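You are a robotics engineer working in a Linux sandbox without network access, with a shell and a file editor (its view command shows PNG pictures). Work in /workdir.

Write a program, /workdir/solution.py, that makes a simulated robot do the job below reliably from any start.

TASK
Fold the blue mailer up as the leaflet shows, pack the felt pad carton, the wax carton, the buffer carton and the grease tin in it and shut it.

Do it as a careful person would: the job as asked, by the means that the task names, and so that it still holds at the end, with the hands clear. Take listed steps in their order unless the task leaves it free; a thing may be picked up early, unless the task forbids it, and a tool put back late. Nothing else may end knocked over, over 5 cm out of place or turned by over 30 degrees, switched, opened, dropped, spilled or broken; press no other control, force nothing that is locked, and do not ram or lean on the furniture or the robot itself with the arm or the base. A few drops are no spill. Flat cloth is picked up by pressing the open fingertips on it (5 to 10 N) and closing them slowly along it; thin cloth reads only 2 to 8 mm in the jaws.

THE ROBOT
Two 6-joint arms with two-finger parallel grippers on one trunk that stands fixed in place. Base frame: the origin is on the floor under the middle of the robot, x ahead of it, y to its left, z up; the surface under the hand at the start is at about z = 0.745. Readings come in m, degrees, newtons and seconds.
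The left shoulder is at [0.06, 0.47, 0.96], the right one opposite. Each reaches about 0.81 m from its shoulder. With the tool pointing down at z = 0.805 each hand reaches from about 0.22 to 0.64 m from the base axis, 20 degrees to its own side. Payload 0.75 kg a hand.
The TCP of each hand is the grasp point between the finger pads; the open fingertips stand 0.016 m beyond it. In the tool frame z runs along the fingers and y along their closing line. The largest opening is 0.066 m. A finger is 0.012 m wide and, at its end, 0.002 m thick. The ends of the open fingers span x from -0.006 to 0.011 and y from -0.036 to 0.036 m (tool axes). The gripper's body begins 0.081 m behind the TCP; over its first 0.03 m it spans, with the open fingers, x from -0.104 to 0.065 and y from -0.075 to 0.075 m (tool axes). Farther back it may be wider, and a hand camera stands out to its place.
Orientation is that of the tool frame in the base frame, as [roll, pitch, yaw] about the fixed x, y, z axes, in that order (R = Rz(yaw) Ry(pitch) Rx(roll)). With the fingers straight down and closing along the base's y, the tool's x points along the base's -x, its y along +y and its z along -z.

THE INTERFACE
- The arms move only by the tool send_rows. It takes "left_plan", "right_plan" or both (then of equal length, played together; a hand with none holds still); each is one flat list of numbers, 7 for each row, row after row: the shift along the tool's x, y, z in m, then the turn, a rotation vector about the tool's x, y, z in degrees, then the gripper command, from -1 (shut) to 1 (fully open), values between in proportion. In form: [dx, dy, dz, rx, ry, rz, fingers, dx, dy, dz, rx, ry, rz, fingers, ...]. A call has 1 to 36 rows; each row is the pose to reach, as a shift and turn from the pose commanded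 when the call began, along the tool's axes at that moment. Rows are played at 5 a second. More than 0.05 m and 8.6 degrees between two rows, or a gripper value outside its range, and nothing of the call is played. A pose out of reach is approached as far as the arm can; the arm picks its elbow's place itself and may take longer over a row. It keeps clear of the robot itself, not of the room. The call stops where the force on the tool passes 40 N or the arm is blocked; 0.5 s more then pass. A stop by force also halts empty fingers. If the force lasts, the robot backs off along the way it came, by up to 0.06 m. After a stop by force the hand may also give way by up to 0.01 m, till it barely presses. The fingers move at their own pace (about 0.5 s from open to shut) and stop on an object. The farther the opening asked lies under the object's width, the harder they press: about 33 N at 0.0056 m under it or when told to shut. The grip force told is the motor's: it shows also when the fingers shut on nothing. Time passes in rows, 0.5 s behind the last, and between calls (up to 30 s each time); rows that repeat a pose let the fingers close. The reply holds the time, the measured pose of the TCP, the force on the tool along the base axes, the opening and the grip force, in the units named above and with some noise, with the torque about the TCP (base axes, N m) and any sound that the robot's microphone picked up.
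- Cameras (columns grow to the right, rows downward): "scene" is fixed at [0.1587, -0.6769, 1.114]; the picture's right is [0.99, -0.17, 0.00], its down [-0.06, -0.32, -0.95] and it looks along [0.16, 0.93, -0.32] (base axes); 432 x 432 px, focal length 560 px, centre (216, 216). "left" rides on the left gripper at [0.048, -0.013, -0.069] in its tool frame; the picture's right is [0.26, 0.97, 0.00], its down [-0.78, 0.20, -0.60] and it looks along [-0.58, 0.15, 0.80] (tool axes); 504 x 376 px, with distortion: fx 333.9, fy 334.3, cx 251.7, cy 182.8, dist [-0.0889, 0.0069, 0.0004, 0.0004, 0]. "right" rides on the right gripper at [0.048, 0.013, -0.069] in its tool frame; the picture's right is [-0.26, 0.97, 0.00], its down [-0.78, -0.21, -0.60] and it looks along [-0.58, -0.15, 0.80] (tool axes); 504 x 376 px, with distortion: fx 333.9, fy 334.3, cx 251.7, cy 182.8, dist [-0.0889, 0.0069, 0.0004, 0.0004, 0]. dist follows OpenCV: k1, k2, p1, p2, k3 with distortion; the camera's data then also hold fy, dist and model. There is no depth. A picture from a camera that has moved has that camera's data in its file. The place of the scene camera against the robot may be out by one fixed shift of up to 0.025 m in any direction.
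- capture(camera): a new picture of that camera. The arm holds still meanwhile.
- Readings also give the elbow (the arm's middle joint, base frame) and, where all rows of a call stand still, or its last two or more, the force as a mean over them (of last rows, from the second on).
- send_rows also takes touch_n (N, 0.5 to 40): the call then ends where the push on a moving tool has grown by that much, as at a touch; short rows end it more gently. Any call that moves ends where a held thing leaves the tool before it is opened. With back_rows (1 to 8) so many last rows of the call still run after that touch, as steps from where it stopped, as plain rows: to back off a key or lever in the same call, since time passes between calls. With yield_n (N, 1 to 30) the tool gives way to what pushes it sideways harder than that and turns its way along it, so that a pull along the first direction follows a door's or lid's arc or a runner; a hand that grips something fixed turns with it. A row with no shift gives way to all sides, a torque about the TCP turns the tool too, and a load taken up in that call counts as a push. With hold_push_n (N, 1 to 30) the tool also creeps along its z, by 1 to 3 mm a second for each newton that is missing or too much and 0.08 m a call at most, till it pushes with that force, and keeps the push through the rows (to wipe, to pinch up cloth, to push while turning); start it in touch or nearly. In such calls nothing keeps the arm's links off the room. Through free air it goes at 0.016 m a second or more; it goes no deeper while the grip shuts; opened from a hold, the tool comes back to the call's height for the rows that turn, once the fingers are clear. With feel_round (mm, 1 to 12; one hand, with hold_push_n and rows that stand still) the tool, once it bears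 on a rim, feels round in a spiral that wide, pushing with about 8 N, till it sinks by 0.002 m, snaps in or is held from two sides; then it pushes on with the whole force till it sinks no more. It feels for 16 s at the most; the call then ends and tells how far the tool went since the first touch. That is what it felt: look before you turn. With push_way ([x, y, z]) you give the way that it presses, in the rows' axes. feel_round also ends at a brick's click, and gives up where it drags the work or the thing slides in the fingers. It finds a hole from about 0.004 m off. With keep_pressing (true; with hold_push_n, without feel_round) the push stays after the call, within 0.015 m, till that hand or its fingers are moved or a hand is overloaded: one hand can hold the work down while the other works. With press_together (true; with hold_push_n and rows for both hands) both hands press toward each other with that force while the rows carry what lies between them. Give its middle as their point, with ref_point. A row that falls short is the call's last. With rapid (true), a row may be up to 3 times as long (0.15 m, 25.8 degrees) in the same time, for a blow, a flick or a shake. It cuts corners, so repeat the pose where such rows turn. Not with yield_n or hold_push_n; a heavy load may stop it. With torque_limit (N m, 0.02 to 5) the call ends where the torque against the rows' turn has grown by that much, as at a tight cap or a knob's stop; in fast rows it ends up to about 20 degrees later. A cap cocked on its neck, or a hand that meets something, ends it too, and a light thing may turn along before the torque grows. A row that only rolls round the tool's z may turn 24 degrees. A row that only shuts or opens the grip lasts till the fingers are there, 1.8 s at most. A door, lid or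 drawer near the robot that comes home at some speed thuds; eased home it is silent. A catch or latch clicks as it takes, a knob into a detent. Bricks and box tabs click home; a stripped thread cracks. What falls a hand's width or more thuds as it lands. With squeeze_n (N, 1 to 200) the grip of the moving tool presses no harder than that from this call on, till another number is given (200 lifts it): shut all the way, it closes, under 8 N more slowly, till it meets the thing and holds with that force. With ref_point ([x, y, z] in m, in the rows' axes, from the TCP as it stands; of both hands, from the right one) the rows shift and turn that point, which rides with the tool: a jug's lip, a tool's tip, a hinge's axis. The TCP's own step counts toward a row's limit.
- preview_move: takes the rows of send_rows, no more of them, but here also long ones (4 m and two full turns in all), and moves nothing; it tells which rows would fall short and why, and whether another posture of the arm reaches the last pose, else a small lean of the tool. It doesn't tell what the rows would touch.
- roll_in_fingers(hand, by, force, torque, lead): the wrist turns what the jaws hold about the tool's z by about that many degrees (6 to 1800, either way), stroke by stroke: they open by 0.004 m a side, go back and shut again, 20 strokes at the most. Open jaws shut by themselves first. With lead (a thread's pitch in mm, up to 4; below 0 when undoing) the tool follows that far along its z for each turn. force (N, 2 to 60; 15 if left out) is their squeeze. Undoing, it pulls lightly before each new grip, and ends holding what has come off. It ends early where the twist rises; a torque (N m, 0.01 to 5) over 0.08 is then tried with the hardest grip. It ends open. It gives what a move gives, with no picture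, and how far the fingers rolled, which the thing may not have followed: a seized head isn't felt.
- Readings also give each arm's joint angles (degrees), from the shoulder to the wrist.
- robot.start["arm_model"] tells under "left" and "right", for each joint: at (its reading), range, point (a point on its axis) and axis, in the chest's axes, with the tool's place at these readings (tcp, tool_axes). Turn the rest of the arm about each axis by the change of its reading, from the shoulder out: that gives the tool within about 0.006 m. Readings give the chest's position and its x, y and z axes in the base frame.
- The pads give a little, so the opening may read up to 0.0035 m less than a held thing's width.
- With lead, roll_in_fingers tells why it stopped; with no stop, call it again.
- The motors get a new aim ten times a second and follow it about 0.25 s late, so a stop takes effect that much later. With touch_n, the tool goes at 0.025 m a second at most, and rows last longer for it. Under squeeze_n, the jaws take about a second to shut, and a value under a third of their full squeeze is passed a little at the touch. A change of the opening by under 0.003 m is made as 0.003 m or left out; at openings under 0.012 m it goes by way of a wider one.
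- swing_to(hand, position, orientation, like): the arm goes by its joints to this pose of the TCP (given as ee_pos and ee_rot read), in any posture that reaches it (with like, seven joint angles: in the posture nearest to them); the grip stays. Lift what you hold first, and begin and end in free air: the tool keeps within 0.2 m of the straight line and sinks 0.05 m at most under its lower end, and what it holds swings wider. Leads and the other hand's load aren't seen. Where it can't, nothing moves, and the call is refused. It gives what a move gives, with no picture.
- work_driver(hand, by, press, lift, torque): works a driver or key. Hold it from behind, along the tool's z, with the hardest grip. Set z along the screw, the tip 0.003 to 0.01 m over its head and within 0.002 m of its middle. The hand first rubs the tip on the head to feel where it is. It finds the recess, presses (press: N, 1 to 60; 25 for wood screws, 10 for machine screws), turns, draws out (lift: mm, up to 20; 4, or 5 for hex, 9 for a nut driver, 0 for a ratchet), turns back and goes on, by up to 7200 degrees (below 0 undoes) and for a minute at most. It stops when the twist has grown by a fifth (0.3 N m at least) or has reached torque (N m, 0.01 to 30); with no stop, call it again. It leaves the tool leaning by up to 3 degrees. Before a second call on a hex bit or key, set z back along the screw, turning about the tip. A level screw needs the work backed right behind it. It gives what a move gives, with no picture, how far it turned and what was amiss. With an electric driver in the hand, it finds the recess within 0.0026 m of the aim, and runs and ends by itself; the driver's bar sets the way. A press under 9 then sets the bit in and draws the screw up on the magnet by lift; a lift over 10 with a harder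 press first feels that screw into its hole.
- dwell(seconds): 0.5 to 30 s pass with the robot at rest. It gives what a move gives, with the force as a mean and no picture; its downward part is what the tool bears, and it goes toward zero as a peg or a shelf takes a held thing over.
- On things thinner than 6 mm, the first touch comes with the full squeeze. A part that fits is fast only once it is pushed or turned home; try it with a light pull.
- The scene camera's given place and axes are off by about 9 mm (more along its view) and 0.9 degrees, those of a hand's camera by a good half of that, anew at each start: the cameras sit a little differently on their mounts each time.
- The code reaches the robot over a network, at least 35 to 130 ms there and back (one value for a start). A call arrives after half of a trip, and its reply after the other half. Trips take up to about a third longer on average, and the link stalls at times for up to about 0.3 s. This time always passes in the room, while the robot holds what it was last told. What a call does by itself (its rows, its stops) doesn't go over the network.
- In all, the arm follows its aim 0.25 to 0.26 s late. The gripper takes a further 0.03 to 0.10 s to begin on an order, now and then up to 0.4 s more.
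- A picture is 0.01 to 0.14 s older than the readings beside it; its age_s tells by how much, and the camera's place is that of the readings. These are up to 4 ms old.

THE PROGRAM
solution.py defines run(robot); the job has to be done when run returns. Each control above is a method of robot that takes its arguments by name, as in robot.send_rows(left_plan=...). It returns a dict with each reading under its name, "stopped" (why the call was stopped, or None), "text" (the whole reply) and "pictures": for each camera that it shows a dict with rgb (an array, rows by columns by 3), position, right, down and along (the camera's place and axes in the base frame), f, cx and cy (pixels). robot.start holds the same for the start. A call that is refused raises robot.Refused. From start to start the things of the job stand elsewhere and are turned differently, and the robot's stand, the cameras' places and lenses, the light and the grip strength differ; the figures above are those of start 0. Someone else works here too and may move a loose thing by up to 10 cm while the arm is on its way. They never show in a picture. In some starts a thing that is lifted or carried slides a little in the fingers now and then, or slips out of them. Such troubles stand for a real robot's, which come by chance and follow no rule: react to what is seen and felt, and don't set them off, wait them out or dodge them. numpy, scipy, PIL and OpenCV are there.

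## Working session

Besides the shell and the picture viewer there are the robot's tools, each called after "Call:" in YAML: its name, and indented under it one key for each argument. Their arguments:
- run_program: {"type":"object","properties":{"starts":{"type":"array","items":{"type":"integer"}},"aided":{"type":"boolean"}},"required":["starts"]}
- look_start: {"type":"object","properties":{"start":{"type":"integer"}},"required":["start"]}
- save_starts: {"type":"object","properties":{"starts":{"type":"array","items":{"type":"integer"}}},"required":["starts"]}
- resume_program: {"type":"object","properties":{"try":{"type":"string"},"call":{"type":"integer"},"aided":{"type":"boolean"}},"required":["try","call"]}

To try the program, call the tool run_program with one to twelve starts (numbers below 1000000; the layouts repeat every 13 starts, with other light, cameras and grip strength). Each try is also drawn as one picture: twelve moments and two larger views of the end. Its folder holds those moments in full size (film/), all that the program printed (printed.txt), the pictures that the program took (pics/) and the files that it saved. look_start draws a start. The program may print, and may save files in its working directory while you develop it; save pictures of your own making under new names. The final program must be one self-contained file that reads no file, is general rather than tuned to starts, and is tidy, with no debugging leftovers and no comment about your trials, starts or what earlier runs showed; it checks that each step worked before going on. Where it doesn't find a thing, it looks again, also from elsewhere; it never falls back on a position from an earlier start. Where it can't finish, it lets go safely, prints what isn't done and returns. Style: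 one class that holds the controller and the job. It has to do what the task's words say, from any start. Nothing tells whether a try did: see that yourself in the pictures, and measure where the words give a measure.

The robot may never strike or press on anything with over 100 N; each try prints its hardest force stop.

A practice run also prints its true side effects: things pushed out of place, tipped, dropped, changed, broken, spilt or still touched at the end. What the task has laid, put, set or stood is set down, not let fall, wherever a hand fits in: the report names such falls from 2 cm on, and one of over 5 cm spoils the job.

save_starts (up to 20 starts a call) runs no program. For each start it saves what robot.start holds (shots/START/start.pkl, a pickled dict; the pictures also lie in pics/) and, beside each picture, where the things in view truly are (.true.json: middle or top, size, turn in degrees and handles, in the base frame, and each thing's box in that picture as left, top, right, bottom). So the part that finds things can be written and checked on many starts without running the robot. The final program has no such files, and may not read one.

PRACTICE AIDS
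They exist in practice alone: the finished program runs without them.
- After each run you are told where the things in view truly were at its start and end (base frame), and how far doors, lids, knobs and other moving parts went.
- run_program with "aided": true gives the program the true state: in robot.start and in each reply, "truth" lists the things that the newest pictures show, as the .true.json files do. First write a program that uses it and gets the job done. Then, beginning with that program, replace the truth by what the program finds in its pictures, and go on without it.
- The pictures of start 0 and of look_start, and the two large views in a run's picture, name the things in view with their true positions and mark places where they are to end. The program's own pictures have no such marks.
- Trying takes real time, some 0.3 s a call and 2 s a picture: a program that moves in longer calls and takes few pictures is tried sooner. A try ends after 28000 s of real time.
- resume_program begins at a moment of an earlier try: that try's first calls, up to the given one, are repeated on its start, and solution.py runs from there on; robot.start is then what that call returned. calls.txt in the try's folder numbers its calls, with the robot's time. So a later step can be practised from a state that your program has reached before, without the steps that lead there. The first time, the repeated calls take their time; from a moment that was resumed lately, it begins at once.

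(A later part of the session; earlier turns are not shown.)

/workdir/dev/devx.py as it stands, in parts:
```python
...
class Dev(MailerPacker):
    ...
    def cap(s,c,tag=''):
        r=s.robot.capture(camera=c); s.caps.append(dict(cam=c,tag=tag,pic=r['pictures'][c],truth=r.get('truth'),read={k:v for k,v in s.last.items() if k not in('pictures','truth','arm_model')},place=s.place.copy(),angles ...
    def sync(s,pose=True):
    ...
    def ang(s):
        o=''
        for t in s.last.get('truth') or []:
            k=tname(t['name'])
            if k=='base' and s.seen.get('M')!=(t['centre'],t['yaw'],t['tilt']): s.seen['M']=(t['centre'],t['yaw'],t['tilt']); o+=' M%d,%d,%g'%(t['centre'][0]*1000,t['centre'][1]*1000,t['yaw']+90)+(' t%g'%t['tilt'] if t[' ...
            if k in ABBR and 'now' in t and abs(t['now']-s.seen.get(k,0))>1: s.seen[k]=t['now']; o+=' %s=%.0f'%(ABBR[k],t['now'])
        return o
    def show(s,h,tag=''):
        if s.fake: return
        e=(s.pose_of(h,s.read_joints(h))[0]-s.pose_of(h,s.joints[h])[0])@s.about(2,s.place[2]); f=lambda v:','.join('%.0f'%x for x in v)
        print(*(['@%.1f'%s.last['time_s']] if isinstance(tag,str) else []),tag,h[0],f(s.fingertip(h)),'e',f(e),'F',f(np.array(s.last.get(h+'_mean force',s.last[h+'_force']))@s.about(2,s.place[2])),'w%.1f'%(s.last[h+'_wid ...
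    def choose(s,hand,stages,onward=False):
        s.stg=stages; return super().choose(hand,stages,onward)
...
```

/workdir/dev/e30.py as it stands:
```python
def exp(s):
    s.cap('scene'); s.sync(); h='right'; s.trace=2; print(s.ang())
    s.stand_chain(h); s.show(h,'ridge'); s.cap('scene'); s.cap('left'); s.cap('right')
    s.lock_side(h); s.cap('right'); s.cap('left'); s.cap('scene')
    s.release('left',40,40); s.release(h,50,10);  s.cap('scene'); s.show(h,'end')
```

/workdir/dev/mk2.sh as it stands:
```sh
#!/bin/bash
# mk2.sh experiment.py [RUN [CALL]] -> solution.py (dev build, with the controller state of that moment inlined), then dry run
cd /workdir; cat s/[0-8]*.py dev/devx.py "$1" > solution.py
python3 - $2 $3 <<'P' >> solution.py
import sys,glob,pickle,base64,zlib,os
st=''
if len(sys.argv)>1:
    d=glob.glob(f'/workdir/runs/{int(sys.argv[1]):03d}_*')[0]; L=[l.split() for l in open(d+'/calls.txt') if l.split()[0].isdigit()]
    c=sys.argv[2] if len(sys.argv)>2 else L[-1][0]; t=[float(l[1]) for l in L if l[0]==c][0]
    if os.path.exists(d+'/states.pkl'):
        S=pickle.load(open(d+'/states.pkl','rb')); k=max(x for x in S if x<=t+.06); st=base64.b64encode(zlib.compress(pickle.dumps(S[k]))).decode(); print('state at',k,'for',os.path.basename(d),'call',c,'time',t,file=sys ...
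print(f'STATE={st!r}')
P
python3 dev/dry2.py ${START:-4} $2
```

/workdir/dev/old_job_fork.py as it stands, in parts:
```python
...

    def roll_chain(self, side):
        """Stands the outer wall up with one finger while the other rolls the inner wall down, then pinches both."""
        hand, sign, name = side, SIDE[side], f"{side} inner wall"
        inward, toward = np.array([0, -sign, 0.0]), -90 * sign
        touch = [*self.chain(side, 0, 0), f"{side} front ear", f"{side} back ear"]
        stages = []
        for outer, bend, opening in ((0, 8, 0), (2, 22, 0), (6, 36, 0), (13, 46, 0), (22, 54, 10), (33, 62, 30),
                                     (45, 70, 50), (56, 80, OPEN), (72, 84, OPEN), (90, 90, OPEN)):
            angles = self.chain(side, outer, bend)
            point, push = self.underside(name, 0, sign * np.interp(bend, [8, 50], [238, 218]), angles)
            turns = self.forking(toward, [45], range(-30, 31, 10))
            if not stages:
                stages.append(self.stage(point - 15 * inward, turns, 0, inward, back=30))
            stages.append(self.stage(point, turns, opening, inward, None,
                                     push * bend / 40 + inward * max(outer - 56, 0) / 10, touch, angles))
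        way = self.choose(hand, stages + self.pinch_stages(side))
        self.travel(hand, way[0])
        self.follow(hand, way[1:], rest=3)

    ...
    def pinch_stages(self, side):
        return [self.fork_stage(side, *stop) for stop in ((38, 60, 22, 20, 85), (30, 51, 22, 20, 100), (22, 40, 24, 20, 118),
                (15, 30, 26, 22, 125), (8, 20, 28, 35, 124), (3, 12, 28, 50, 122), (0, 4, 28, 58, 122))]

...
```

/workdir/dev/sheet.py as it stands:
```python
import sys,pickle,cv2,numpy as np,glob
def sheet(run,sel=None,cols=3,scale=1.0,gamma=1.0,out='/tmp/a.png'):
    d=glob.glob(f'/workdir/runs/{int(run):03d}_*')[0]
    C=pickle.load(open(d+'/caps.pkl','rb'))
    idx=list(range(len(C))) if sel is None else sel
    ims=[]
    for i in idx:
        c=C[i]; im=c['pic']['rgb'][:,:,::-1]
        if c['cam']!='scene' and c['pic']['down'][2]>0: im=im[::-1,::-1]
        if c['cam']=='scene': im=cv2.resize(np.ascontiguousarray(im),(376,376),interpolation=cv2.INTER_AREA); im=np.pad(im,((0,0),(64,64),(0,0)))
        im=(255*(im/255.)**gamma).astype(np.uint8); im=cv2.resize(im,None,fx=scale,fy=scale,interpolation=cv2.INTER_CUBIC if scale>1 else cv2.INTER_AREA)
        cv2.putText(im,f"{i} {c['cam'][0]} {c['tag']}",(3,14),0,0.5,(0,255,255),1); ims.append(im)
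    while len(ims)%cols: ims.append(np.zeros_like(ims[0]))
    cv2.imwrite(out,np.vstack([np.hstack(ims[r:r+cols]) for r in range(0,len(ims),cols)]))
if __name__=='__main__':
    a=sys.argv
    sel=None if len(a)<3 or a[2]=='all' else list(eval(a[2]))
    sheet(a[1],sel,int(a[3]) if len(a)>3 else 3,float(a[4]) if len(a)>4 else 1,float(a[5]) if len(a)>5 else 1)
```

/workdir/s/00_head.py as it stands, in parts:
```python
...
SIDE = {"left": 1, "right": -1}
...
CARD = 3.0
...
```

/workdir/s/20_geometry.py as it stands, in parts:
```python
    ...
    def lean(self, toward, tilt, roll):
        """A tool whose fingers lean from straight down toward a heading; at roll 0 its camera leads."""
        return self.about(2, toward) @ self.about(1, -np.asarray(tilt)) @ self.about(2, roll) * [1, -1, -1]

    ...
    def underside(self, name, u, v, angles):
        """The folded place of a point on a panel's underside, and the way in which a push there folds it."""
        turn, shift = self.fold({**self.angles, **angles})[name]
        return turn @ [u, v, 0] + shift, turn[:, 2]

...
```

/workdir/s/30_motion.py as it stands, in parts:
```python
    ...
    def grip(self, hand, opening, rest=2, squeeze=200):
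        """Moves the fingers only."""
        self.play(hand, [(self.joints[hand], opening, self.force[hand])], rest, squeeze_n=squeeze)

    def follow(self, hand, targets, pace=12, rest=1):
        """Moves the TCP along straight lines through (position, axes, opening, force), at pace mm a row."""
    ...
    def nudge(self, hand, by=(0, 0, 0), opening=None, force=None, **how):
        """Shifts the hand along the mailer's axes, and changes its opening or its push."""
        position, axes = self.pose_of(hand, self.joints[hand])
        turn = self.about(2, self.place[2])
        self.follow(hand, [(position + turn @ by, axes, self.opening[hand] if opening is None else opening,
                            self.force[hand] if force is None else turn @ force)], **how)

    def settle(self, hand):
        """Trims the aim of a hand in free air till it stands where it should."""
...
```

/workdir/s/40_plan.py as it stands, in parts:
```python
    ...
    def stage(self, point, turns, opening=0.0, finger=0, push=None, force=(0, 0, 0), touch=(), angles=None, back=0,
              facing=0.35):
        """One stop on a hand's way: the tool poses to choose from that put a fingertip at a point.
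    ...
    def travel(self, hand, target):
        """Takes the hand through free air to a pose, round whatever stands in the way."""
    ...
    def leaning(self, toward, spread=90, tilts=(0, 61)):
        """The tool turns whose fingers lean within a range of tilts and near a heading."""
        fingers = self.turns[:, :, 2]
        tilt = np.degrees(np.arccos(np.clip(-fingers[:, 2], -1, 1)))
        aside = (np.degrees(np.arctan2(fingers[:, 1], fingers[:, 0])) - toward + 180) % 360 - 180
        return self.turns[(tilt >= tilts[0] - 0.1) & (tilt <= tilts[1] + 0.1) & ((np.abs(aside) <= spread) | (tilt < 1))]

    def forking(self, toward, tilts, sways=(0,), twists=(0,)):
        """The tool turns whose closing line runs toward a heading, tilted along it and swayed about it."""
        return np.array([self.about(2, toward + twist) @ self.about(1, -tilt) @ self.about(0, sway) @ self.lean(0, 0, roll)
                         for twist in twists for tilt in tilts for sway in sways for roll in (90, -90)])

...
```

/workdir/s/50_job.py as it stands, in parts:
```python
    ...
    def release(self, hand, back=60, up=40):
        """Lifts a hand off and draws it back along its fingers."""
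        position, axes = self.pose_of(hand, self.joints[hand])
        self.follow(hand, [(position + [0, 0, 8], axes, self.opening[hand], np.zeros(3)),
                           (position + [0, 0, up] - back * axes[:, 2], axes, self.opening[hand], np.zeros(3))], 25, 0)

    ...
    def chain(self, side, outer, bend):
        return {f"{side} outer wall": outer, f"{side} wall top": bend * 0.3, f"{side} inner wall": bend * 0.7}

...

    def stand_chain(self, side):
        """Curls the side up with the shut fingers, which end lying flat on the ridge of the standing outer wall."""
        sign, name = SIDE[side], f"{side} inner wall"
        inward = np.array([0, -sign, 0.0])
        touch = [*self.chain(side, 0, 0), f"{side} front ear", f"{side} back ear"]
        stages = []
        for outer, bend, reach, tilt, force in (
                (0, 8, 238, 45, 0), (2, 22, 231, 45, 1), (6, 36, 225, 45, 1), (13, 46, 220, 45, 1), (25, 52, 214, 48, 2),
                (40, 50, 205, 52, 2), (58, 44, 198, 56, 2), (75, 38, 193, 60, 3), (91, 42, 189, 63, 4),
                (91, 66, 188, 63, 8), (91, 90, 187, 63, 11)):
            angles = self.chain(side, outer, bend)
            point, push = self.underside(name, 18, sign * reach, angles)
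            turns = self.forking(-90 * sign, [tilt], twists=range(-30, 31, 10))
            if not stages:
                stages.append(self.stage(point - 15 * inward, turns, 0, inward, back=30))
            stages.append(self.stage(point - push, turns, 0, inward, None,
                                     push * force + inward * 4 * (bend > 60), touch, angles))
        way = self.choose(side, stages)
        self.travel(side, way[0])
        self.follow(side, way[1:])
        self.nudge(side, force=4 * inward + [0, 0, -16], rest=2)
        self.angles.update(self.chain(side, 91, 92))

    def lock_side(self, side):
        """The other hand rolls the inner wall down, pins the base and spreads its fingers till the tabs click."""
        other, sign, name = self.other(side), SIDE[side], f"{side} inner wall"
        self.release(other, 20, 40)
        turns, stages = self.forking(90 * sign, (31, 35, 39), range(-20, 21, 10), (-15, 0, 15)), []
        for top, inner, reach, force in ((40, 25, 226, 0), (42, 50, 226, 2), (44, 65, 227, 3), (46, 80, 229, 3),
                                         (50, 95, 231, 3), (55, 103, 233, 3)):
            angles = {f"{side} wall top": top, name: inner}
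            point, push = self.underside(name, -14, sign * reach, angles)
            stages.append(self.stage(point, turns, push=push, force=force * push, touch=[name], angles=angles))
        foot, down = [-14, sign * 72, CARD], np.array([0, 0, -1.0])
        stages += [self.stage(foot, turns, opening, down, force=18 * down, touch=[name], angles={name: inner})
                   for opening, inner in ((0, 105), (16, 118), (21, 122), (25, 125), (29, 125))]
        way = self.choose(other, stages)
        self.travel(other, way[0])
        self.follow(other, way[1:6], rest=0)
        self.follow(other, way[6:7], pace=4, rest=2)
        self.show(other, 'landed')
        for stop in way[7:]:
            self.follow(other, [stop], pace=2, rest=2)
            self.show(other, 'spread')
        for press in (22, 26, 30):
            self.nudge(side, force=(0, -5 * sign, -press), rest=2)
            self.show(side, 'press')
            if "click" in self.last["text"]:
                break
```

Call:
resume_program:
  try: "046_start4"
  call: 193
  aided: true

```text
start 4: the program ran to its end; ended at 390 s after 31 calls; force stops 0; side effects: none; picture: runs/061_start4/film.png
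truly, at the start (base frame, m): blue mailer middle [0.386, 0.152, 0.746], turned -84.0 degrees; felt pad carton middle [0.424, -0.345, 0.763], turned -169.0 degrees; blue mailer inside top [0.389, 0.152, 0.748], turned -84.0 degrees; wax carton middle [0.411, -0.278, 0.763], turned -169.0 degrees; buffer carton middle [0.398, -0.213, 0.763], turned -169.0 degrees; grease tin middle [0.343, -0.153, 0.763], turned -169.0 degrees; blue mailer front wall middle [0.292, 0.143, 0.746], turned to 0.0 degrees (shut 90.0, open 0.0); blue mailer right front ear middle [0.306, 0.016, 0.746], turned to -0.0 degrees (shut 90.0, open 0.0); blue mailer right outer wall middle [0.399, 0.017, 0.746], turned to 0.0 degrees (shut 90.0, open 0.0); blue mailer right wall top middle [0.402, -0.019, 0.746], turned to 0.0 degrees (shut 90.0, open 0.0); blue mailer back wall middle [0.479, 0.161, 0.746], turned to -0.0 degrees (shut 90.0, open 0.0); spares board middle [0.405, -0.249, 0.749], turned -169.0 degrees; blue mailer right back ear middle [0.49, 0.034, 0.746], turned to 0.0 degrees (shut 90.0, open 0.0); blue mailer left front ear middle [0.281, 0.27, 0.746], turned to -0.0 degrees (shut 90.0, open 0.0); blue mailer right inner wall middle [0.406, -0.054, 0.746], turned to 0.0 degrees (shut 90.0, open 0.0); blue mailer left outer wall middle [0.372, 0.287, 0.746], turned to 0.0 degrees (shut 90.0, open 0.0)
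truly, at the end (base frame, m): blue mailer middle [0.397, 0.158, 0.746], turned -81.0 degrees; felt pad carton middle [0.424, -0.345, 0.763], turned -169.0 degrees; wax carton middle [0.411, -0.279, 0.763], turned -169.0 degrees; buffer carton middle [0.398, -0.214, 0.763], turned -169.0 degrees; grease tin middle [0.344, -0.153, 0.763], turned -169.0 degrees; blue mailer right inner wall middle [0.414, 0.043, 0.819], turned to 65.1 degrees (shut 90.0, open 0.0); blue mailer right wall top middle [0.419, 0.015, 0.801], turned to 36.1 degrees (shut 90.0, open 0.0); blue mailer right front ear middle [0.374, 0.049, 0.781], turned to 82.5 degrees (shut 90.0, open 0.0); blue mailer front wall middle [0.331, 0.148, 0.778], turned to 81.3 degrees (shut 90.0, open 0.0); blue mailer right outer wall middle [0.416, 0.035, 0.772], turned to 50.9 degrees (shut 90.0, open 0.0); blue mailer back wall middle [0.462, 0.168, 0.779], turned to 81.3 degrees (shut 90.0, open 0.0); blue mailer lid middle [0.476, 0.17, 0.87], turned to 0.0 degrees (shut 90.0, open 0.0); blue mailer left front ear middle [0.342, 0.255, 0.781], turned to 80.3 degrees (shut 90.0, open 0.0); blue mailer tuck flap middle [0.489, 0.172, 0.958], turned to -0.0 degrees (shut 90.0, open 0.0); blue mailer left back ear middle [0.42, 0.268, 0.781], turned to 77.3 degrees (shut 90.0, open 0.0); blue mailer left outer wall middle [0.376, 0.292, 0.747], turned to 0.7 degrees (shut 90.0, open 0.0)
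truly, parts that move: blue mailer front wall turns from 90 (shut) to 0 (open) degrees: 0 at the start, 0 to 81.3 on the way, 81.3 at the end; blue mailer right front ear turns from 90 (shut) to 0 (open) degrees: -0 at the start, -0 to 91.8 on the way, 82.5 at the end; blue mailer right outer wall turns from 90 (shut) to 0 (open) degrees: 0 at the start, 0 to 90.6 on the way, 50.9 at the end; blue mailer right wall top turns from 90 (shut) to 0 (open) degrees: 0 at the start, 0 to 70.8 on the way, 36.1 at the end; blue mailer back wall turns from 90 (shut) to 0 (open) degrees: -0 at the start, -0 to 83.5 on the way, 81.3 at the end; blue mailer right back ear turns from 90 (shut) to 0 (open) degrees: 0 at the start, 0 to 91.9 on the way, 91.9 at the end; blue mailer left front ear turns from 90 (shut) to 0 (open) degrees: -0 at the start, -0 to 80.4 on the way, 80.3 at the end; blue mailer right inner wall turns from 90 (shut) to 0 (open) degrees: 0 at the start, 0 to 113.2 on the way, 65.1 at the end
 M396,156,8 lfe=80 fw=81 lbe=77 bw=84 riw=20 rw=1 rwt=3 rbe=80
2 r 17,-230,21 e -1,-2,-3 F -1,-3,-6 w0.0  riw=23 rwt=6
4 r 19,-202,53 e 0,-3,-2 F -1,-3,-5 w0.0  riw=44 rwt=15 row=4
6 r 17,-160,79 e -1,0,1 F -9,-6,3 w0.0  riw=47 rwt=17 row=32
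8 r 16,-115,89 e -2,2,2 F -9,-6,5 w0.0  riw=36 rwt=13 rbe=85 row=70 rfe=85
10 r 8,-81,77 e -10,9,-2 F -7,-6,7 w0.0  rwt=21 riw=57 row=90 rbe=90 fw=80 rfe=90
11 r 6,-78,70 e -12,10,-4 F -6,-4,11 w0.0  rwt=24 riw=72 rbe=92 rfe=92
@366.4 ridge r 6,-77,69 e -12,11,-5 F -6,-3,16 w0.0  rwt=31 riw=66
2 l -15,-49,55 e -1,-1,-1 F 1,0,5 w0.0  rwt=56 riw=53 row=89 rfe=91 bw=81
4 l -16,-64,26 e -2,-0,1 F -4,6,6 w0.0  rwt=64 riw=79
5 l -16,-74,20 e -2,-1,3 F -6,9,9 w0.0  M396,156,8 rwt=62 riw=93 rfe=89
@376.7 landed l -15,-68,2 e -1,5,-1 F -8,12,25 w0.0  M396,156,8 riw=88
@378.5 spread l -15,-72,6 e -1,6,-3 F -5,8,27 w8.6  rwt=58 riw=101 fw=81
@379.8 spread l -14,-73,6 e -0,8,-4 F -10,14,24 w10.1  rwt=55 riw=106
@381.4 spread l -13,-73,6 e 3,9,-5 F -2,7,14 w9.6  M397,156,8 rwt=52 riw=110
@382.7 spread l -13,-73,6 e 4,11,-6 F -3,9,14 w9.9  rwt=49 riw=112
@383.9 press r 6,-77,67 e -12,11,-6 F -2,-3,22 w0.0 
@385.3 press r 6,-77,67 e -12,11,-6 F -8,-6,27 w0.0  rwt=48 riw=113
@386.4 press r 6,-77,67 e -12,11,-6 F -1,-3,31 w0.0 
@389.6 end r 18,-133,101 e 0,-1,-6 F 10,6,-6 w0.0  M397,158,9 riw=65 rwt=36 rfe=82 row=51
```

```bash
cd /workdir; python3 dev/sheet.py 61 4,5 2 1.3 0.7
```

```text
(no output)
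```

View /tmp/a.png

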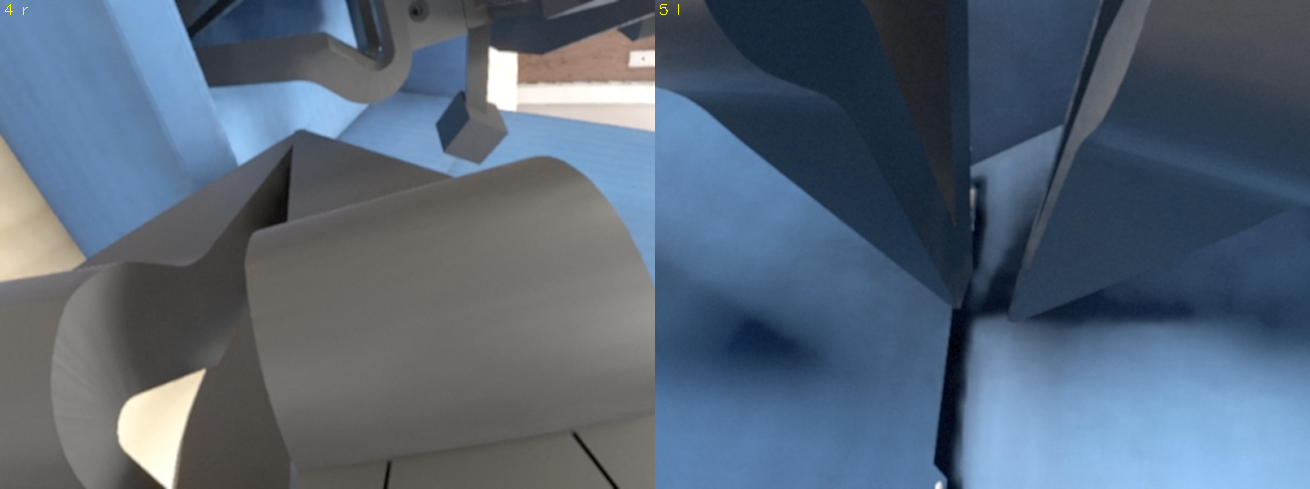

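```bash
cd /workdir; python3 - <<'P'
t=open('s/50_job.py').read()
t=t.replace("self.underside(name, 18, sign * reach, angles)","self.underside(name, 26, sign * reach, angles)")
t=t.replace("push * force + inward * 4 * (bend > 60)","push * force + inward * 2 * (bend > 60)").replace("force=4 * inward + [0, 0, -16]","force=5 * inward + [0, 0, -16]")
t=t.replace("(91, 42, 189, 63, 4)","(91, 42, 187, 63, 4)").replace("(91, 66, 188, 63, 8), (91, 90, 187, 63, 11)","(91, 66, 185, 63, 8), (91, 90, 184, 63, 12)")
a=t.index("        for top, inner, reach, force in ((40"); b=t.index("        way = self.choose(other, stages)")
t=t[:a]+'''        outward, down = np.array([0, sign, 0.0]), np.array([0, 0, -1.0])
        for top, inner, opening, force in ((40, 25, 0, 0), (42, 50, 0, 2), (44, 65, 8, 3), (46, 80, 20, 3.5),
                                           (50, 95, 26, 4), (55, 104, 26, 4.5)):
            angles = {f"{side} wall top": top, name: inner}
            point, push = self.underside(name, -14, sign * 222, angles)
            stages.append(self.stage(point, turns, opening, outward, None, force * push, [name], angles))
        stages += [self.stage([-14, sign * 59, CARD], turns, opening, down, force=18 * down + 3 * outward, touch=[name],
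                              angles={name: inner})
                   for opening, inner in ((26, 108), (36, 118), (42, 122), (47, 125), (52, 125))]
'''+t[b:]
open('s/50_job.py','w').write(t)
P
dev/mk2.sh dev/e30.py 46 193
```

```text
stand_chain r cost 12 gap 40 20 37 40 40 40 33 34 31 23 23 22 | 90/45/90 90/45/90 80/60/90 80/63/90
lock_side l cost 55 gap 17 16 19 17 16 12 12 11 7 8 6 | -89/40/78 -90/39/90 -88/36/76 -89/40/78 row:f 7 rfe:f 10
dry ok: robot 32 s, cpu 1.2 s, max rotvec step 7.6state at 354.6 for 046_start4 call 193 time 354.6
```

Call:
resume_program:
  try: "046_start4"
  call: 193
  aided: true

```text
start 4: the program ran to its end; ended at 388 s after 32 calls; force stops 1, the hardest at 48 N; side effects: spares box is still touched; spares box right inner is still touched; picture: runs/062_start4/film.png
truly, at the start (base frame, m): blue mailer middle [0.386, 0.152, 0.746], turned -84.0 degrees; felt pad carton middle [0.424, -0.345, 0.763], turned -169.0 degrees; blue mailer inside top [0.389, 0.152, 0.748], turned -84.0 degrees; wax carton middle [0.411, -0.278, 0.763], turned -169.0 degrees; buffer carton middle [0.398, -0.213, 0.763], turned -169.0 degrees; grease tin middle [0.343, -0.153, 0.763], turned -169.0 degrees; blue mailer front wall middle [0.292, 0.143, 0.746], turned to 0.0 degrees (shut 90.0, open 0.0); blue mailer right front ear middle [0.306, 0.016, 0.746], turned to -0.0 degrees (shut 90.0, open 0.0); blue mailer right outer wall middle [0.399, 0.017, 0.746], turned to 0.0 degrees (shut 90.0, open 0.0); blue mailer right wall top middle [0.402, -0.019, 0.746], turned to 0.0 degrees (shut 90.0, open 0.0); blue mailer back wall middle [0.479, 0.161, 0.746], turned to -0.0 degrees (shut 90.0, open 0.0); spares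 board middle [0.405, -0.249, 0.749], turned -169.0 degrees; blue mailer right back ear middle [0.49, 0.034, 0.746], turned to 0.0 degrees (shut 90.0, open 0.0); blue mailer left front ear middle [0.281, 0.27, 0.746], turned to -0.0 degrees (shut 90.0, open 0.0); blue mailer right inner wall middle [0.406, -0.054, 0.746], turned to 0.0 degrees (shut 90.0, open 0.0); blue mailer left outer wall middle [0.372, 0.287, 0.746], turned to 0.0 degrees (shut 90.0, open 0.0)
truly, at the end (base frame, m): blue mailer middle [0.399, 0.161, 0.746], turned -80.0 degrees; felt pad carton middle [0.424, -0.345, 0.763], turned -169.0 degrees; wax carton middle [0.411, -0.279, 0.763], turned -169.0 degrees; buffer carton middle [0.398, -0.214, 0.763], turned -169.0 degrees; grease tin middle [0.344, -0.153, 0.763], turned -169.0 degrees; blue mailer right inner wall middle [0.42, 0.047, 0.811], turned to 99.3 degrees (shut 90.0, open 0.0); blue mailer right front ear middle [0.38, 0.052, 0.781], turned to 82.0 degrees (shut 90.0, open 0.0); blue mailer right wall top middle [0.426, 0.018, 0.8], turned to 15.0 degrees (shut 90.0, open 0.0); blue mailer right back ear middle [0.456, 0.065, 0.781], turned to 81.5 degrees (shut 90.0, open 0.0); blue mailer right outer wall middle [0.422, 0.039, 0.772], turned to 51.3 degrees (shut 90.0, open 0.0); blue mailer right lid wing middle [0.496, 0.06, 0.871], turned to 1.1 degrees (shut 90.0, open 0.0); blue mailer front wall middle [0.334, 0.149, 0.778], turned to 81.3 degrees (shut 90.0, open 0.0); blue mailer back wall middle [0.464, 0.173, 0.779], turned to 83.1 degrees (shut 90.0, open 0.0); blue mailer lid middle [0.475, 0.175, 0.871], turned to 0.0 degrees (shut 90.0, open 0.0); blue mailer left front ear middle [0.342, 0.256, 0.781], turned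 to 80.3 degrees (shut 90.0, open 0.0); blue mailer left back ear middle [0.418, 0.272, 0.781], turned to 77.2 degrees (shut 90.0, open 0.0)
truly, parts that move: blue mailer front wall turns from 90 (shut) to 0 (open) degrees: 0 at the start, 0 to 83.3 on the way, 81.3 at the end; blue mailer right front ear turns from 90 (shut) to 0 (open) degrees: -0 at the start, -0 to 95.7 on the way, 82 at the end; blue mailer right outer wall turns from 90 (shut) to 0 (open) degrees: 0 at the start, 0 to 66.5 on the way, 51.3 at the end; blue mailer right wall top turns from 90 (shut) to 0 (open) degrees: 0 at the start, 0 to 19.6 on the way, 15 at the end; blue mailer back wall turns from 90 (shut) to 0 (open) degrees: -0 at the start, -0 to 83.5 on the way, 83.1 at the end; blue mailer right back ear turns from 90 (shut) to 0 (open) degrees: 0 at the start, 0 to 91 on the way, 81.5 at the end; blue mailer left front ear turns from 90 (shut) to 0 (open) degrees: -0 at the start, -0 to 80.4 on the way, 80.3 at the end; blue mailer right inner wall turns from 90 (shut) to 0 (open) degrees: 0 at the start, 0 to 100.7 on the way, 99.3 at the end
 M396,156,8 lfe=80 fw=81 lbe=77 bw=84 riw=20 rw=1 rwt=3 rbe=80
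2 r 26,-231,21 e -0,-3,-3 F -1,-3,-5 w0.0  riw=24 rwt=6
4 r 27,-203,53 e 1,-4,-2 F -1,-3,-5 w0.0  riw=46 rwt=15 row=3
6 r 25,-161,76 e -1,-1,-2 F -6,-5,2 w0.0  riw=55 rwt=20 row=26
8 r 26,-116,90 e -0,1,3 F -7,-6,5 w0.0  riw=59 rbe=82 row=54 rfe=82
10 r 15,-87,70 e -10,6,-8 F -7,-7,6 w0.0  riw=95 rbe=83 row=60 rfe=84
11 r 16,-83,68 e -10,7,-5 F -7,-3,12 w0.0  rwt=18 rbe=87 row=63 rfe=90
@366.1 ridge r 16,-81,68 e -10,10,-6 F -3,-2,14 w0.0  riw=96 rbe=91 row=65 rfe=94
2 l -15,-48,50 e -2,1,-4 F -4,6,4 w7.2  riw=97 rwt=17 bw=82
4 l -20,-61,22 e -6,-2,-1 F -5,4,5 w26.1 
5 l -17,-67,17 e -3,2,-1 F -7,13,4 w25.5  M395,155,9 riw=98 rfe=95
@376.1 landed l -17,-68,11 e -3,2,-1 F -9,16,27 w25.3  rwt=16 row=66
@377.9 spread l -19,-70,12 e -1,4,-2 F -4,9,15 w30.8  M396,155,9 riw=100 rfe=86 row=62 fw=83 bw=83
@379.2 spread l -20,-72,15 e -2,4,-2 F -4,7,24 w36.9  rfe=84 row=60
@380.6 spread l -20,-72,15 e -1,5,-3 F -6,11,16 w38.1  row=59
@381.9 spread l -18,-72,17 e 1,7,-3 F -5,12,16 w43.0  M397,157,10 rfe=82 row=56
@383.1 press r 20,-88,68 e -6,2,-5 F -11,-15,25 w0.0 
@384.3 press r 20,-88,68 e -5,3,-5 F -7,-13,29 w0.0 
@385.4 press r 20,-88,68 e -6,3,-6 F -7,-14,34 w0.0  riw=101
ERR the left arm was stopped: stopped in row 2 (right hand): the force on the tool passed its limit at 48 N (the readings are from after the stop); the commanded pose is now the measured one
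 M399,161,10 riw=99 rbe=82 row=51 fw=81
```

```bash
cd /workdir
cut -c1-150 runs/057_start4/printed.txt; echo; cut -c1-150 runs/058_start4/printed.txt; echo; cut -c1-150 runs/054_start4/printed.txt
```

```text
@370.7 fork f1 r -3,-86,40 e -2,-0,-3 F 3,3,0 w51.7  M397,157,9 rwt=18 row=90 riw=98 rfe=90 rbe=90 lfe=80 fw=80 lbe=77 bw=80
@372.8 fork f1 r -1,-93,43 e -1,-1,0 F -9,-6,5 w40.4  rwt=14 row=85 riw=108 rfe=88 rbe=88
@374.9 fork f2 r -1,-95,43 e -1,-0,-4 F -8,-5,8 w40.5 
2 l -0,-68,33 e -0,2,-0 F -2,7,6 w0.0  M399,152,9 row=89 rwt=13 riw=124 fw=81 bw=81 rw=1
4 l 2,-90,27 e 2,-2,5 F -1,14,5 w0.0  M395,143,16 t5 row=90 rwt=23 riw=129 rbe=90 rfe=90
5 l -3,-103,29 e -3,-8,9 F -2,15,5 w0.0  M383,134,24 t11 riw=127 rwt=32
@382.7 pushed l -3,-103,29 e -3,-8,9 F -2,15,5 w0.0 
@383.8 relaxed l -5,-104,27 e -5,-9,7 F -0,4,6 w0.0  M383,134,24 t11 riw=125 rwt=35
@385.5 press r 12,-112,35 e 13,-16,-12 F -1,-5,13 w41.7  M383,134,24 t10 riw=123 rwt=38
@386.7 press r 12,-111,34 e 13,-15,-13 F -2,-4,19 w42.1  riw=119 rwt=43
@387.8 press r 12,-110,30 e 13,-15,-16 F 1,-1,22 w42.5  M383,134,24 t11 row=89 riw=101 rwt=63
@395.1 end r -17,-132,74 e -15,7,-18 F 11,11,-11 w43.5  M385,113,11 t16 riw=104 rwt=43 rw=-2 lfe=68 low=-1

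@372.1 pinch r -3,-96,29 e -3,6,1 F -9,-10,0 w17.2  M395,155,8 riw=124 row=90 rwt=42 rfe=90 rbe=90 lfe=80 fw=81 lbe=77 bw=81
2 r -2,-89,29 e -2,0,-5 F 9,12,0 w34.4  riw=114 row=89 rwt=31 rw=1
4 r -2,-94,44 e -2,-3,-2 F -11,-9,3 w41.4  rwt=24 row=82 riw=95 rbe=88 rfe=88
5 r 1,-99,49 e 1,-4,0 F -11,-8,4 w39.0  rwt=22 row=84 riw=90
@377.7 fork r 1,-99,49 e 1,-4,0 F -11,-8,4 w39.0 
@379.1 seat r 2,-97,39 e 2,-2,-7 F -6,-3,18 w41.1  row=87 rwt=34 riw=102
@380.8 open r 2,-98,36 e 2,-2,-10 F -4,-1,17 w46.4  rwt=35 riw=101
2 l -3,-66,27 e -3,-0,-0 F -3,6,5 w0.0  M395,155,8 t1 rwt=39 riw=105 rbe=89 rfe=89
4 l -6,-94,21 e -6,-5,4 F -4,9,6 w0.0  M396,147,8 t15 row=90 riw=121 rwt=45
5 l -8,-100,25 e -8,-5,9 F -12,17,15 w0.0  M400,144,5 t9
@390.1 pushed l -8,-100,25 e -8,-5,9 F -12,17,15 w0.0 
@391.2 press r -0,-103,21 e -0,-8,-24 F -1,1,16 w48.5  M401,144,5 t9
@392.4 press r -0,-103,21 e -0,-8,-24 F 5,4,19 w48.4  riw=119 rwt=47
@393.5 press r 0,-103,21 e 0,-8,-24 F 3,2,24 w48.4  M401,143,5 t9 riw=118 rwt=48 fw=82 bw=82
ERR the right arm was stopped: stopped in row 3 (right hand): the force on the tool passed its limit at 40 N (the readings are from after the stop); t
 M399,138,7 riw=121 rwt=43

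@405.6 low f0 r -15,-98,17 e 1,1,3 F -0,-1,3 w13.8  M400,152,5 riw=106 row=90 rfe=90 rwt=70 rbe=90 fw=83 bw=83 lid=-7
  L [-111.3   67.6] 34.4 [70.3, 105.9, 89.8]
@407.2 sq15 f13 r -15,-98,17 e 2,0,3 F 0,0,5 w11.9 
  L [-111.4   67.6] 34.8 [69.7, 106.6, 89.8]
@408.9 sq25 f30 r -14,-99,17 e 2,-1,3 F 0,0,6 w8.4  M401,153,5 riw=110
  L [-111.1   67.5] 35.4 [70.4, 109.7, 89.9]
@410.0 sq200 f30 r -14,-99,17 e 2,-1,3 F -1,-2,6 w8.4 
  L [-111.1   67.4] 35.9 [70.6, 109.5, 89.9]
@411.2 w12 f0 r -17,-100,13 e -0,-1,-1 F -7,-11,3 w12.5  M401,153,5 riw=99 rwt=80 heard: click, click
  L [-110.7   66.7] 36.4 [80.0, 99.3, 90.0]
@412.7 w30 f0 r -16,-99,14 e 1,-0,-0 F -1,-2,2 w30.4  rwt=82 fw=88 lid=-8
  L [-110.5   66.5] 34.4 [82.1, 98.3, 90.0]
@414.5 rel f0 r -15,-99,14 e 1,-0,-0 F 2,1,3 w30.4  M408,158,1 riw=98 rwt=81 lid=-2 bw=87
  L [-55.1 134.5] -4.6 [81.0, 98.2, 89.6]
```

```bash
cd /workdir; python3 - <<'P'
t=open('s/50_job.py').read()
t=t[:t.index('    def stand_chain(')]
t+='''    def curl_chain(self, side):
        """Goes under the lifted inner wall with the shut fingers and curls the side, so that it stays well open."""
        sign, name = SIDE[side], f"{side} inner wall"
        inward, stages = np.array([0, -sign, 0.0]), []
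        turns = self.forking(-90 * sign, [45], twists=range(-30, 31, 10))
        for outer, bend, reach in ((0, 8, 238), (2, 22, 231), (6, 36, 225), (13, 46, 220), (25, 56, 216),
                                   (40, 64, 215), (58, 70, 215)):
            angles = self.chain(side, outer, bend)
            point, push = self.underside(name, 0, sign * reach, angles)
            if not stages:
                stages.append(self.stage(point - 15 * inward, turns, 0, inward, back=30))
            stages.append(self.stage(point - push, turns, 0, inward, None, push * bend / 30, list(angles), angles))
        way = self.choose(side, stages)
        self.travel(side, way[0])
        self.follow(side, way[1:])
        self.follow(side, [(*stop[:3], np.zeros(3)) for stop in way[:3:-1]], pace=20, rest=0)
        self.nudge(side, -40 * inward + [0, 0, 10], pace=20, rest=0)
        self.angles.update(self.chain(side, 28, 33))

    def stand_chain(self, side):
        """Stands the outer wall up with level fingers, whose sloping sides end bearing on its ridge."""
        sign, name = SIDE[side], f"{side} inner wall"
        inward, stages = np.array([0, -sign, 0.0]), []
        touch = [*self.chain(side, 0, 0), f"{side} front ear", f"{side} back ear"]
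        for outer, bend, tilt, force in ((14, 33, 60, 0), (28, 33, 66, 0), (43, 35, 72, 1), (58, 38, 78, 2),
                                         (74, 40, 83, 3), (90, 45, 86, 5), (91, 60, 86, 7), (91, 74, 86, 9)):
            angles = self.chain(side, outer, bend)
            point, push = self.underside(name, 0, sign * 190, angles)
            turns = np.array([self.lean(-90 * sign + twist, tilt, 180) for twist in (-10, 0, 10)])
            if not stages:
                stages.append(self.stage(point, turns, 44, push=push, back=30, facing=-1))
            stages.append(self.stage(point, turns, 44, push=push, force=push * force + inward * 2 * (bend > 50), touch=touch,
                                     angles=angles if outer > 28 else None, facing=-1))
        way = self.choose(side, stages)
        self.travel(side, way[0])
        self.follow(side, way[1:])
        self.nudge(side, force=5.5 * inward + [0, 0, -13], rest=2)
        self.angles.update(self.chain(side, 91, 74))

    def lock_side(self, side):
        """The other hand rolls the inner wall down; then the ridge is pressed till the tabs click."""
        other, sign, name = self.other(side), SIDE[side], f"{side} inner wall"
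        self.release(other, 20, 40)
        turns, stages = self.leaning(90 * sign, 40, (25, 50)), []
        for top, inner, force in ((25, 25, 0), (28, 45, 1), (32, 62, 2), (36, 76, 3), (40, 88, 3), (45, 100, 3), (50, 110, 4),
                                  (53, 119, 5), (56, 124, 7)):
            angles = {f"{side} wall top": top, name: inner}
            point, push = self.underside(name, 0, sign * 228, angles)
            stages.append(self.stage(point, turns, push=push, force=force * push, touch=[name], angles=angles, facing=0.2))
        way = self.choose(other, stages)
        self.travel(other, way[0])
        self.follow(other, way[1:], rest=2)
        self.show(other, 'pushed'); self.show(side, 'ridge')
        self.nudge(side, force=(0, -8 * sign, -15), rest=1)
        self.nudge(other, force=(0, 10 * sign, 0), rest=2)
        self.show(other, 'pushed')
        for press in (20, 25, 29):
            self.nudge(side, force=(0, -9 * sign, -press), rest=2)
            self.show(side, 'press')
            if "click" in self.last["text"]:
                break
'''
open('s/50_job.py','w').write(t)
P
cat > dev/e30.py <<'P'
def exp(s):
    s.cap('scene'); s.sync(); h='right'; print(s.ang())
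    s.curl_chain(h); s.show(h,'curl');  s.trace=2
    s.stand_chain(h); s.show(h,'ridge'); s.cap('scene'); s.cap('left'); s.cap('right')
    s.lock_side(h); s.cap('right'); s.cap('left'); s.cap('scene')
    s.release('left',40,40); s.release(h,50,10);  s.cap('scene'); s.show(h,'end')
P
dev/mk2.sh dev/e30.py 46 193
```

```text
curl_chain r cost 10 gap 40 20 37 40 40 40 40 33 | 90/45/90 90/45/90 90/45/90 90/45/90
stand_chain r cost 9 gap 23 8 18 27 30 30 26 24 23 | 90/60/180 90/72/180 90/86/180 90/86/180 riw:b[-51 -56 -25] 56 bw:f 67
lock_side l cost 60 gap 17 15 18 16 16 13 11 3 2 | -76/41/46 -76/41/76 -76/41/76 -90/50/90 bw:b[ 69 -18 -64] 4 lid:b[ 70 -22 -86] 5
dry ok: robot 40 s, cpu 1.2 s, max rotvec step 7.6state at 354.6 for 046_start4 call 193 time 354.6
```

```bash
cd /workdir; sed -i 's/self.underside(name, 0, sign \* 190, angles)/self.underside(name, -6, sign * 190, angles)/; s/turns, 44, push/turns, 64, push/g; s/self.underside(name, 0, sign \* 228, angles)/self.underside(name, -10, sign * 228, angles)/' s/50_job.py; dev/mk2.sh dev/e30.py 46 193
```

```text
curl_chain r cost 10 gap 40 20 37 40 40 40 40 33 | 90/45/90 90/45/90 90/45/90 90/45/90
stand_chain r cost 9 gap 23 8 18 27 30 30 22 20 20 | 90/60/180 90/72/180 90/86/180 90/86/180 riw:b[-51 -62 -25] 56 bw:f 67
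lock_side l cost 40 gap 17 18 20 19 16 10 9 8 8 | -76/41/16 -76/41/61 -76/41/76 -76/41/76 fw:b[ -42  -84 -120] 9 rfe:f 16
dry ok: robot 40 s, cpu 1.0 s, max rotvec step 7.7state at 354.6 for 046_start4 call 193 time 354.6
```

Call:
resume_program:
  try: "046_start4"
  call: 193
  aided: true

```text
start 4: the program ran to its end; ended at 396 s after 32 calls; force stops 0; side effects: none; picture: runs/063_start4/film.png
truly, at the start (base frame, m): blue mailer middle [0.386, 0.152, 0.746], turned -84.0 degrees; felt pad carton middle [0.424, -0.345, 0.763], turned -169.0 degrees; blue mailer inside top [0.389, 0.152, 0.748], turned -84.0 degrees; wax carton middle [0.411, -0.278, 0.763], turned -169.0 degrees; buffer carton middle [0.398, -0.213, 0.763], turned -169.0 degrees; grease tin middle [0.343, -0.153, 0.763], turned -169.0 degrees; blue mailer front wall middle [0.292, 0.143, 0.746], turned to 0.0 degrees (shut 90.0, open 0.0); blue mailer right front ear middle [0.306, 0.016, 0.746], turned to -0.0 degrees (shut 90.0, open 0.0); blue mailer right outer wall middle [0.399, 0.017, 0.746], turned to 0.0 degrees (shut 90.0, open 0.0); blue mailer right wall top middle [0.402, -0.019, 0.746], turned to 0.0 degrees (shut 90.0, open 0.0); blue mailer back wall middle [0.479, 0.161, 0.746], turned to -0.0 degrees (shut 90.0, open 0.0); spares board middle [0.405, -0.249, 0.749], turned -169.0 degrees; blue mailer right back ear middle [0.49, 0.034, 0.746], turned to 0.0 degrees (shut 90.0, open 0.0); blue mailer left front ear middle [0.281, 0.27, 0.746], turned to -0.0 degrees (shut 90.0, open 0.0); blue mailer right inner wall middle [0.406, -0.054, 0.746], turned to 0.0 degrees (shut 90.0, open 0.0); blue mailer left outer wall middle [0.372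, 0.287, 0.746], turned to 0.0 degrees (shut 90.0, open 0.0)
truly, at the end (base frame, m): blue mailer middle [0.403, 0.155, 0.746], turned -83.0 degrees; felt pad carton middle [0.424, -0.345, 0.763], turned -169.0 degrees; wax carton middle [0.411, -0.279, 0.763], turned -169.0 degrees; buffer carton middle [0.398, -0.214, 0.763], turned -169.0 degrees; grease tin middle [0.344, -0.153, 0.763], turned -169.0 degrees; blue mailer right wall top middle [0.421, 0.013, 0.802], turned to 37.6 degrees (shut 90.0, open 0.0); blue mailer right inner wall middle [0.417, 0.042, 0.819], turned to 62.9 degrees (shut 90.0, open 0.0); blue mailer right outer wall middle [0.418, 0.033, 0.773], turned to 52.7 degrees (shut 90.0, open 0.0); blue mailer right front ear middle [0.377, 0.047, 0.781], turned to 82.5 degrees (shut 90.0, open 0.0); blue mailer front wall middle [0.337, 0.147, 0.778], turned to 81.3 degrees (shut 90.0, open 0.0); blue mailer right lid wing middle [0.494, 0.05, 0.871], turned to 1.1 degrees (shut 90.0, open 0.0); blue mailer lid middle [0.48, 0.165, 0.87], turned to -0.0 degrees (shut 90.0, open 0.0); blue mailer tuck flap middle [0.492, 0.166, 0.958], turned to -0.0 degrees (shut 90.0, open 0.0); blue mailer left front ear middle [0.35, 0.254, 0.781], turned to 80.3 degrees (shut 90.0, open 0.0); blue mailer left outer wall middle [0.385, 0.29, 0.747], turned to 0.0 degrees (shut 90.0, open 0.0); spares board middle [0.405, -0.249, 0.749], turned -169.0 degrees
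truly, parts that move: blue mailer front wall turns from 90 (shut) to 0 (open) degrees: 0 at the start, 0 to 82.3 on the way, 81.3 at the end; blue mailer right front ear turns from 90 (shut) to 0 (open) degrees: -0 at the start, -0 to 107.6 on the way, 82.5 at the end; blue mailer right outer wall turns from 90 (shut) to 0 (open) degrees: 0 at the start, 0 to 93.1 on the way, 52.7 at the end; blue mailer right wall top turns from 90 (shut) to 0 (open) degrees: 0 at the start, 0 to 70.8 on the way, 37.6 at the end; blue mailer back wall turns from 90 (shut) to 0 (open) degrees: -0 at the start, -0 to 83.5 on the way, 79.1 at the end; blue mailer right back ear turns from 90 (shut) to 0 (open) degrees: 0 at the start, 0 to 106.2 on the way, 105.7 at the end; blue mailer left front ear turns from 90 (shut) to 0 (open) degrees: -0 at the start, -0 to 80.4 on the way, 80.3 at the end; blue mailer right inner wall turns from 90 (shut) to 0 (open) degrees: 0 at the start, 0 to 109 on the way, 62.9 at the end
 M396,156,8 lfe=80 fw=81 lbe=77 bw=84 riw=20 rw=1 rwt=3 rbe=80
@364.7 curl r -2,-239,62 e -2,0,-4 F 9,4,-6 w0.0  riw=23 rwt=6 bw=81 row=27 rfe=82
2 r -7,-180,46 e -1,-1,-0 F -4,-1,3 w63.8  row=29
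4 r -8,-141,77 e -2,0,-0 F -6,-5,4 w63.7  riw=24 rwt=8 row=60 rbe=82
6 r -9,-94,85 e -3,2,-2 F -7,-7,7 w63.7  rwt=13 riw=31 row=92 rfe=101 fw=80 rbe=100
8 r -9,-83,78 e -3,4,-5 F -7,-6,13 w64.0  rwt=41 riw=43 rfe=108 rbe=106 bw=79
@376.9 ridge r -9,-82,76 e -3,5,-7 F 0,-3,13 w63.9  rwt=56 riw=32
2 l -11,-44,66 e -1,2,-4 F 2,-1,2 w0.0  rwt=65 riw=28 rfe=106
4 l -10,-55,41 e 0,1,1 F -4,6,7 w0.0  M397,157,8 rwt=50 riw=76 rfe=99
6 l -5,-73,28 e 5,4,6 F -9,18,16 w0.0  M402,154,8 riw=98 row=91 rfe=94
8 l 3,-86,25 e 12,8,8 F -8,26,18 w0.0  M412,149,7 riw=107 rfe=91
@387.0 pushed l 3,-86,25 e 12,8,8 F -8,26,18 w0.0 
@387.0 ridge r 4,-94,77 e 9,-7,-6 F -2,-13,16 w63.8 
@389.2 pushed l -0,-89,21 e 9,5,4 F -3,18,8 w0.0  rwt=52 riw=109
@390.4 press r 3,-93,76 e 9,-6,-6 F -3,-14,24 w63.8  rwt=54 fw=81
@391.5 press r 3,-92,76 e 9,-5,-7 F -6,-17,30 w63.8  rwt=58
@392.7 press r 4,-92,75 e 9,-5,-7 F -6,-16,34 w63.8  rwt=63 riw=107
@396.0 end r -7,-138,92 e -1,-1,-4 F 9,4,-7 w63.8  M403,155,7 rwt=38 riw=63 row=53 rfe=82
```

```bash
cd /workdir
cp s/50_job.py dev/old_job_T.py
python3 - <<'P'
t=open('s/50_job.py').read(); o=open('dev/old_job_fork.py').read()
t+='\n'+o[o.index('    def roll_chain('):o.index('    def lock_side(')]
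t+='''    def hold_ears(self, side):
        """Lays a finger on the top edge of each of a side's ears and draws them together, which rights both walls."""
        sign, down = SIDE[side], np.array([0, 0, -1.0])
        turns = np.array([self.lean(-90 * sign + twist, 85, 180) for twist in (-8, 0, 8)])
        touch = [f"{side} front ear", f"{side} back ear"]
        way = self.choose(side, [self.stage([0, sign * 93, z], turns, 65, push=down, back=back, touch=touch, facing=-1)
                                 for z, back in ((90, 30), (76, 0), (64, 0))])
        self.travel(side, way[0])
        self.follow(side, way[1:2], rest=1)
        self.settle(side)
        self.follow(side, [(*way[2][:3], 10 * down)], pace=4, rest=2)
        self.show(side, 'on ears')
        self.grip(side, 40, 4, 10)
        self.show(side, 'drawn')
'''
open('s/50_job.py','w').write(t)
P
cat > dev/e31.py <<'P'
def exp(s):
    s.cap('scene'); s.sync(); h='right'; print(s.ang())
    way=s.choose(h,s.pinch_stages(h),True)
    s.follow(h,way[:4],rest=2); s.show(h,'part')
    s.angles.update({'right outer wall':90,'right wall top':22,'right inner wall':120})
    s.release('left',40,70); s.hold_ears('left'); s.cap('left'); s.cap('scene'); s.show('left')
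    s.follow(h,way[4:],rest=3); s.grip(h,0,5); s.show(h,'pinch'); s.cap('right'); s.cap('scene'); s.show(h,'pinch')
P
dev/mk2.sh dev/e31.py 47 205
```

```text
exp r cost 87 gap 11 6 6 11 11 11 10 | 59/42/114 46/29/130 14/31/164 -0/30/180 rw:b[-119    5  -89] 7 riw:b[ 43   3 -43] 21
hold_ears l cost 13 gap 33 23 11 | -98/85/180 -98/85/180 -98/85/180
dry ok: robot 29 s, cpu 0.5 s, max rotvec step 7.7state at 368.4 for 047_start4 call 205 time 368.4
```

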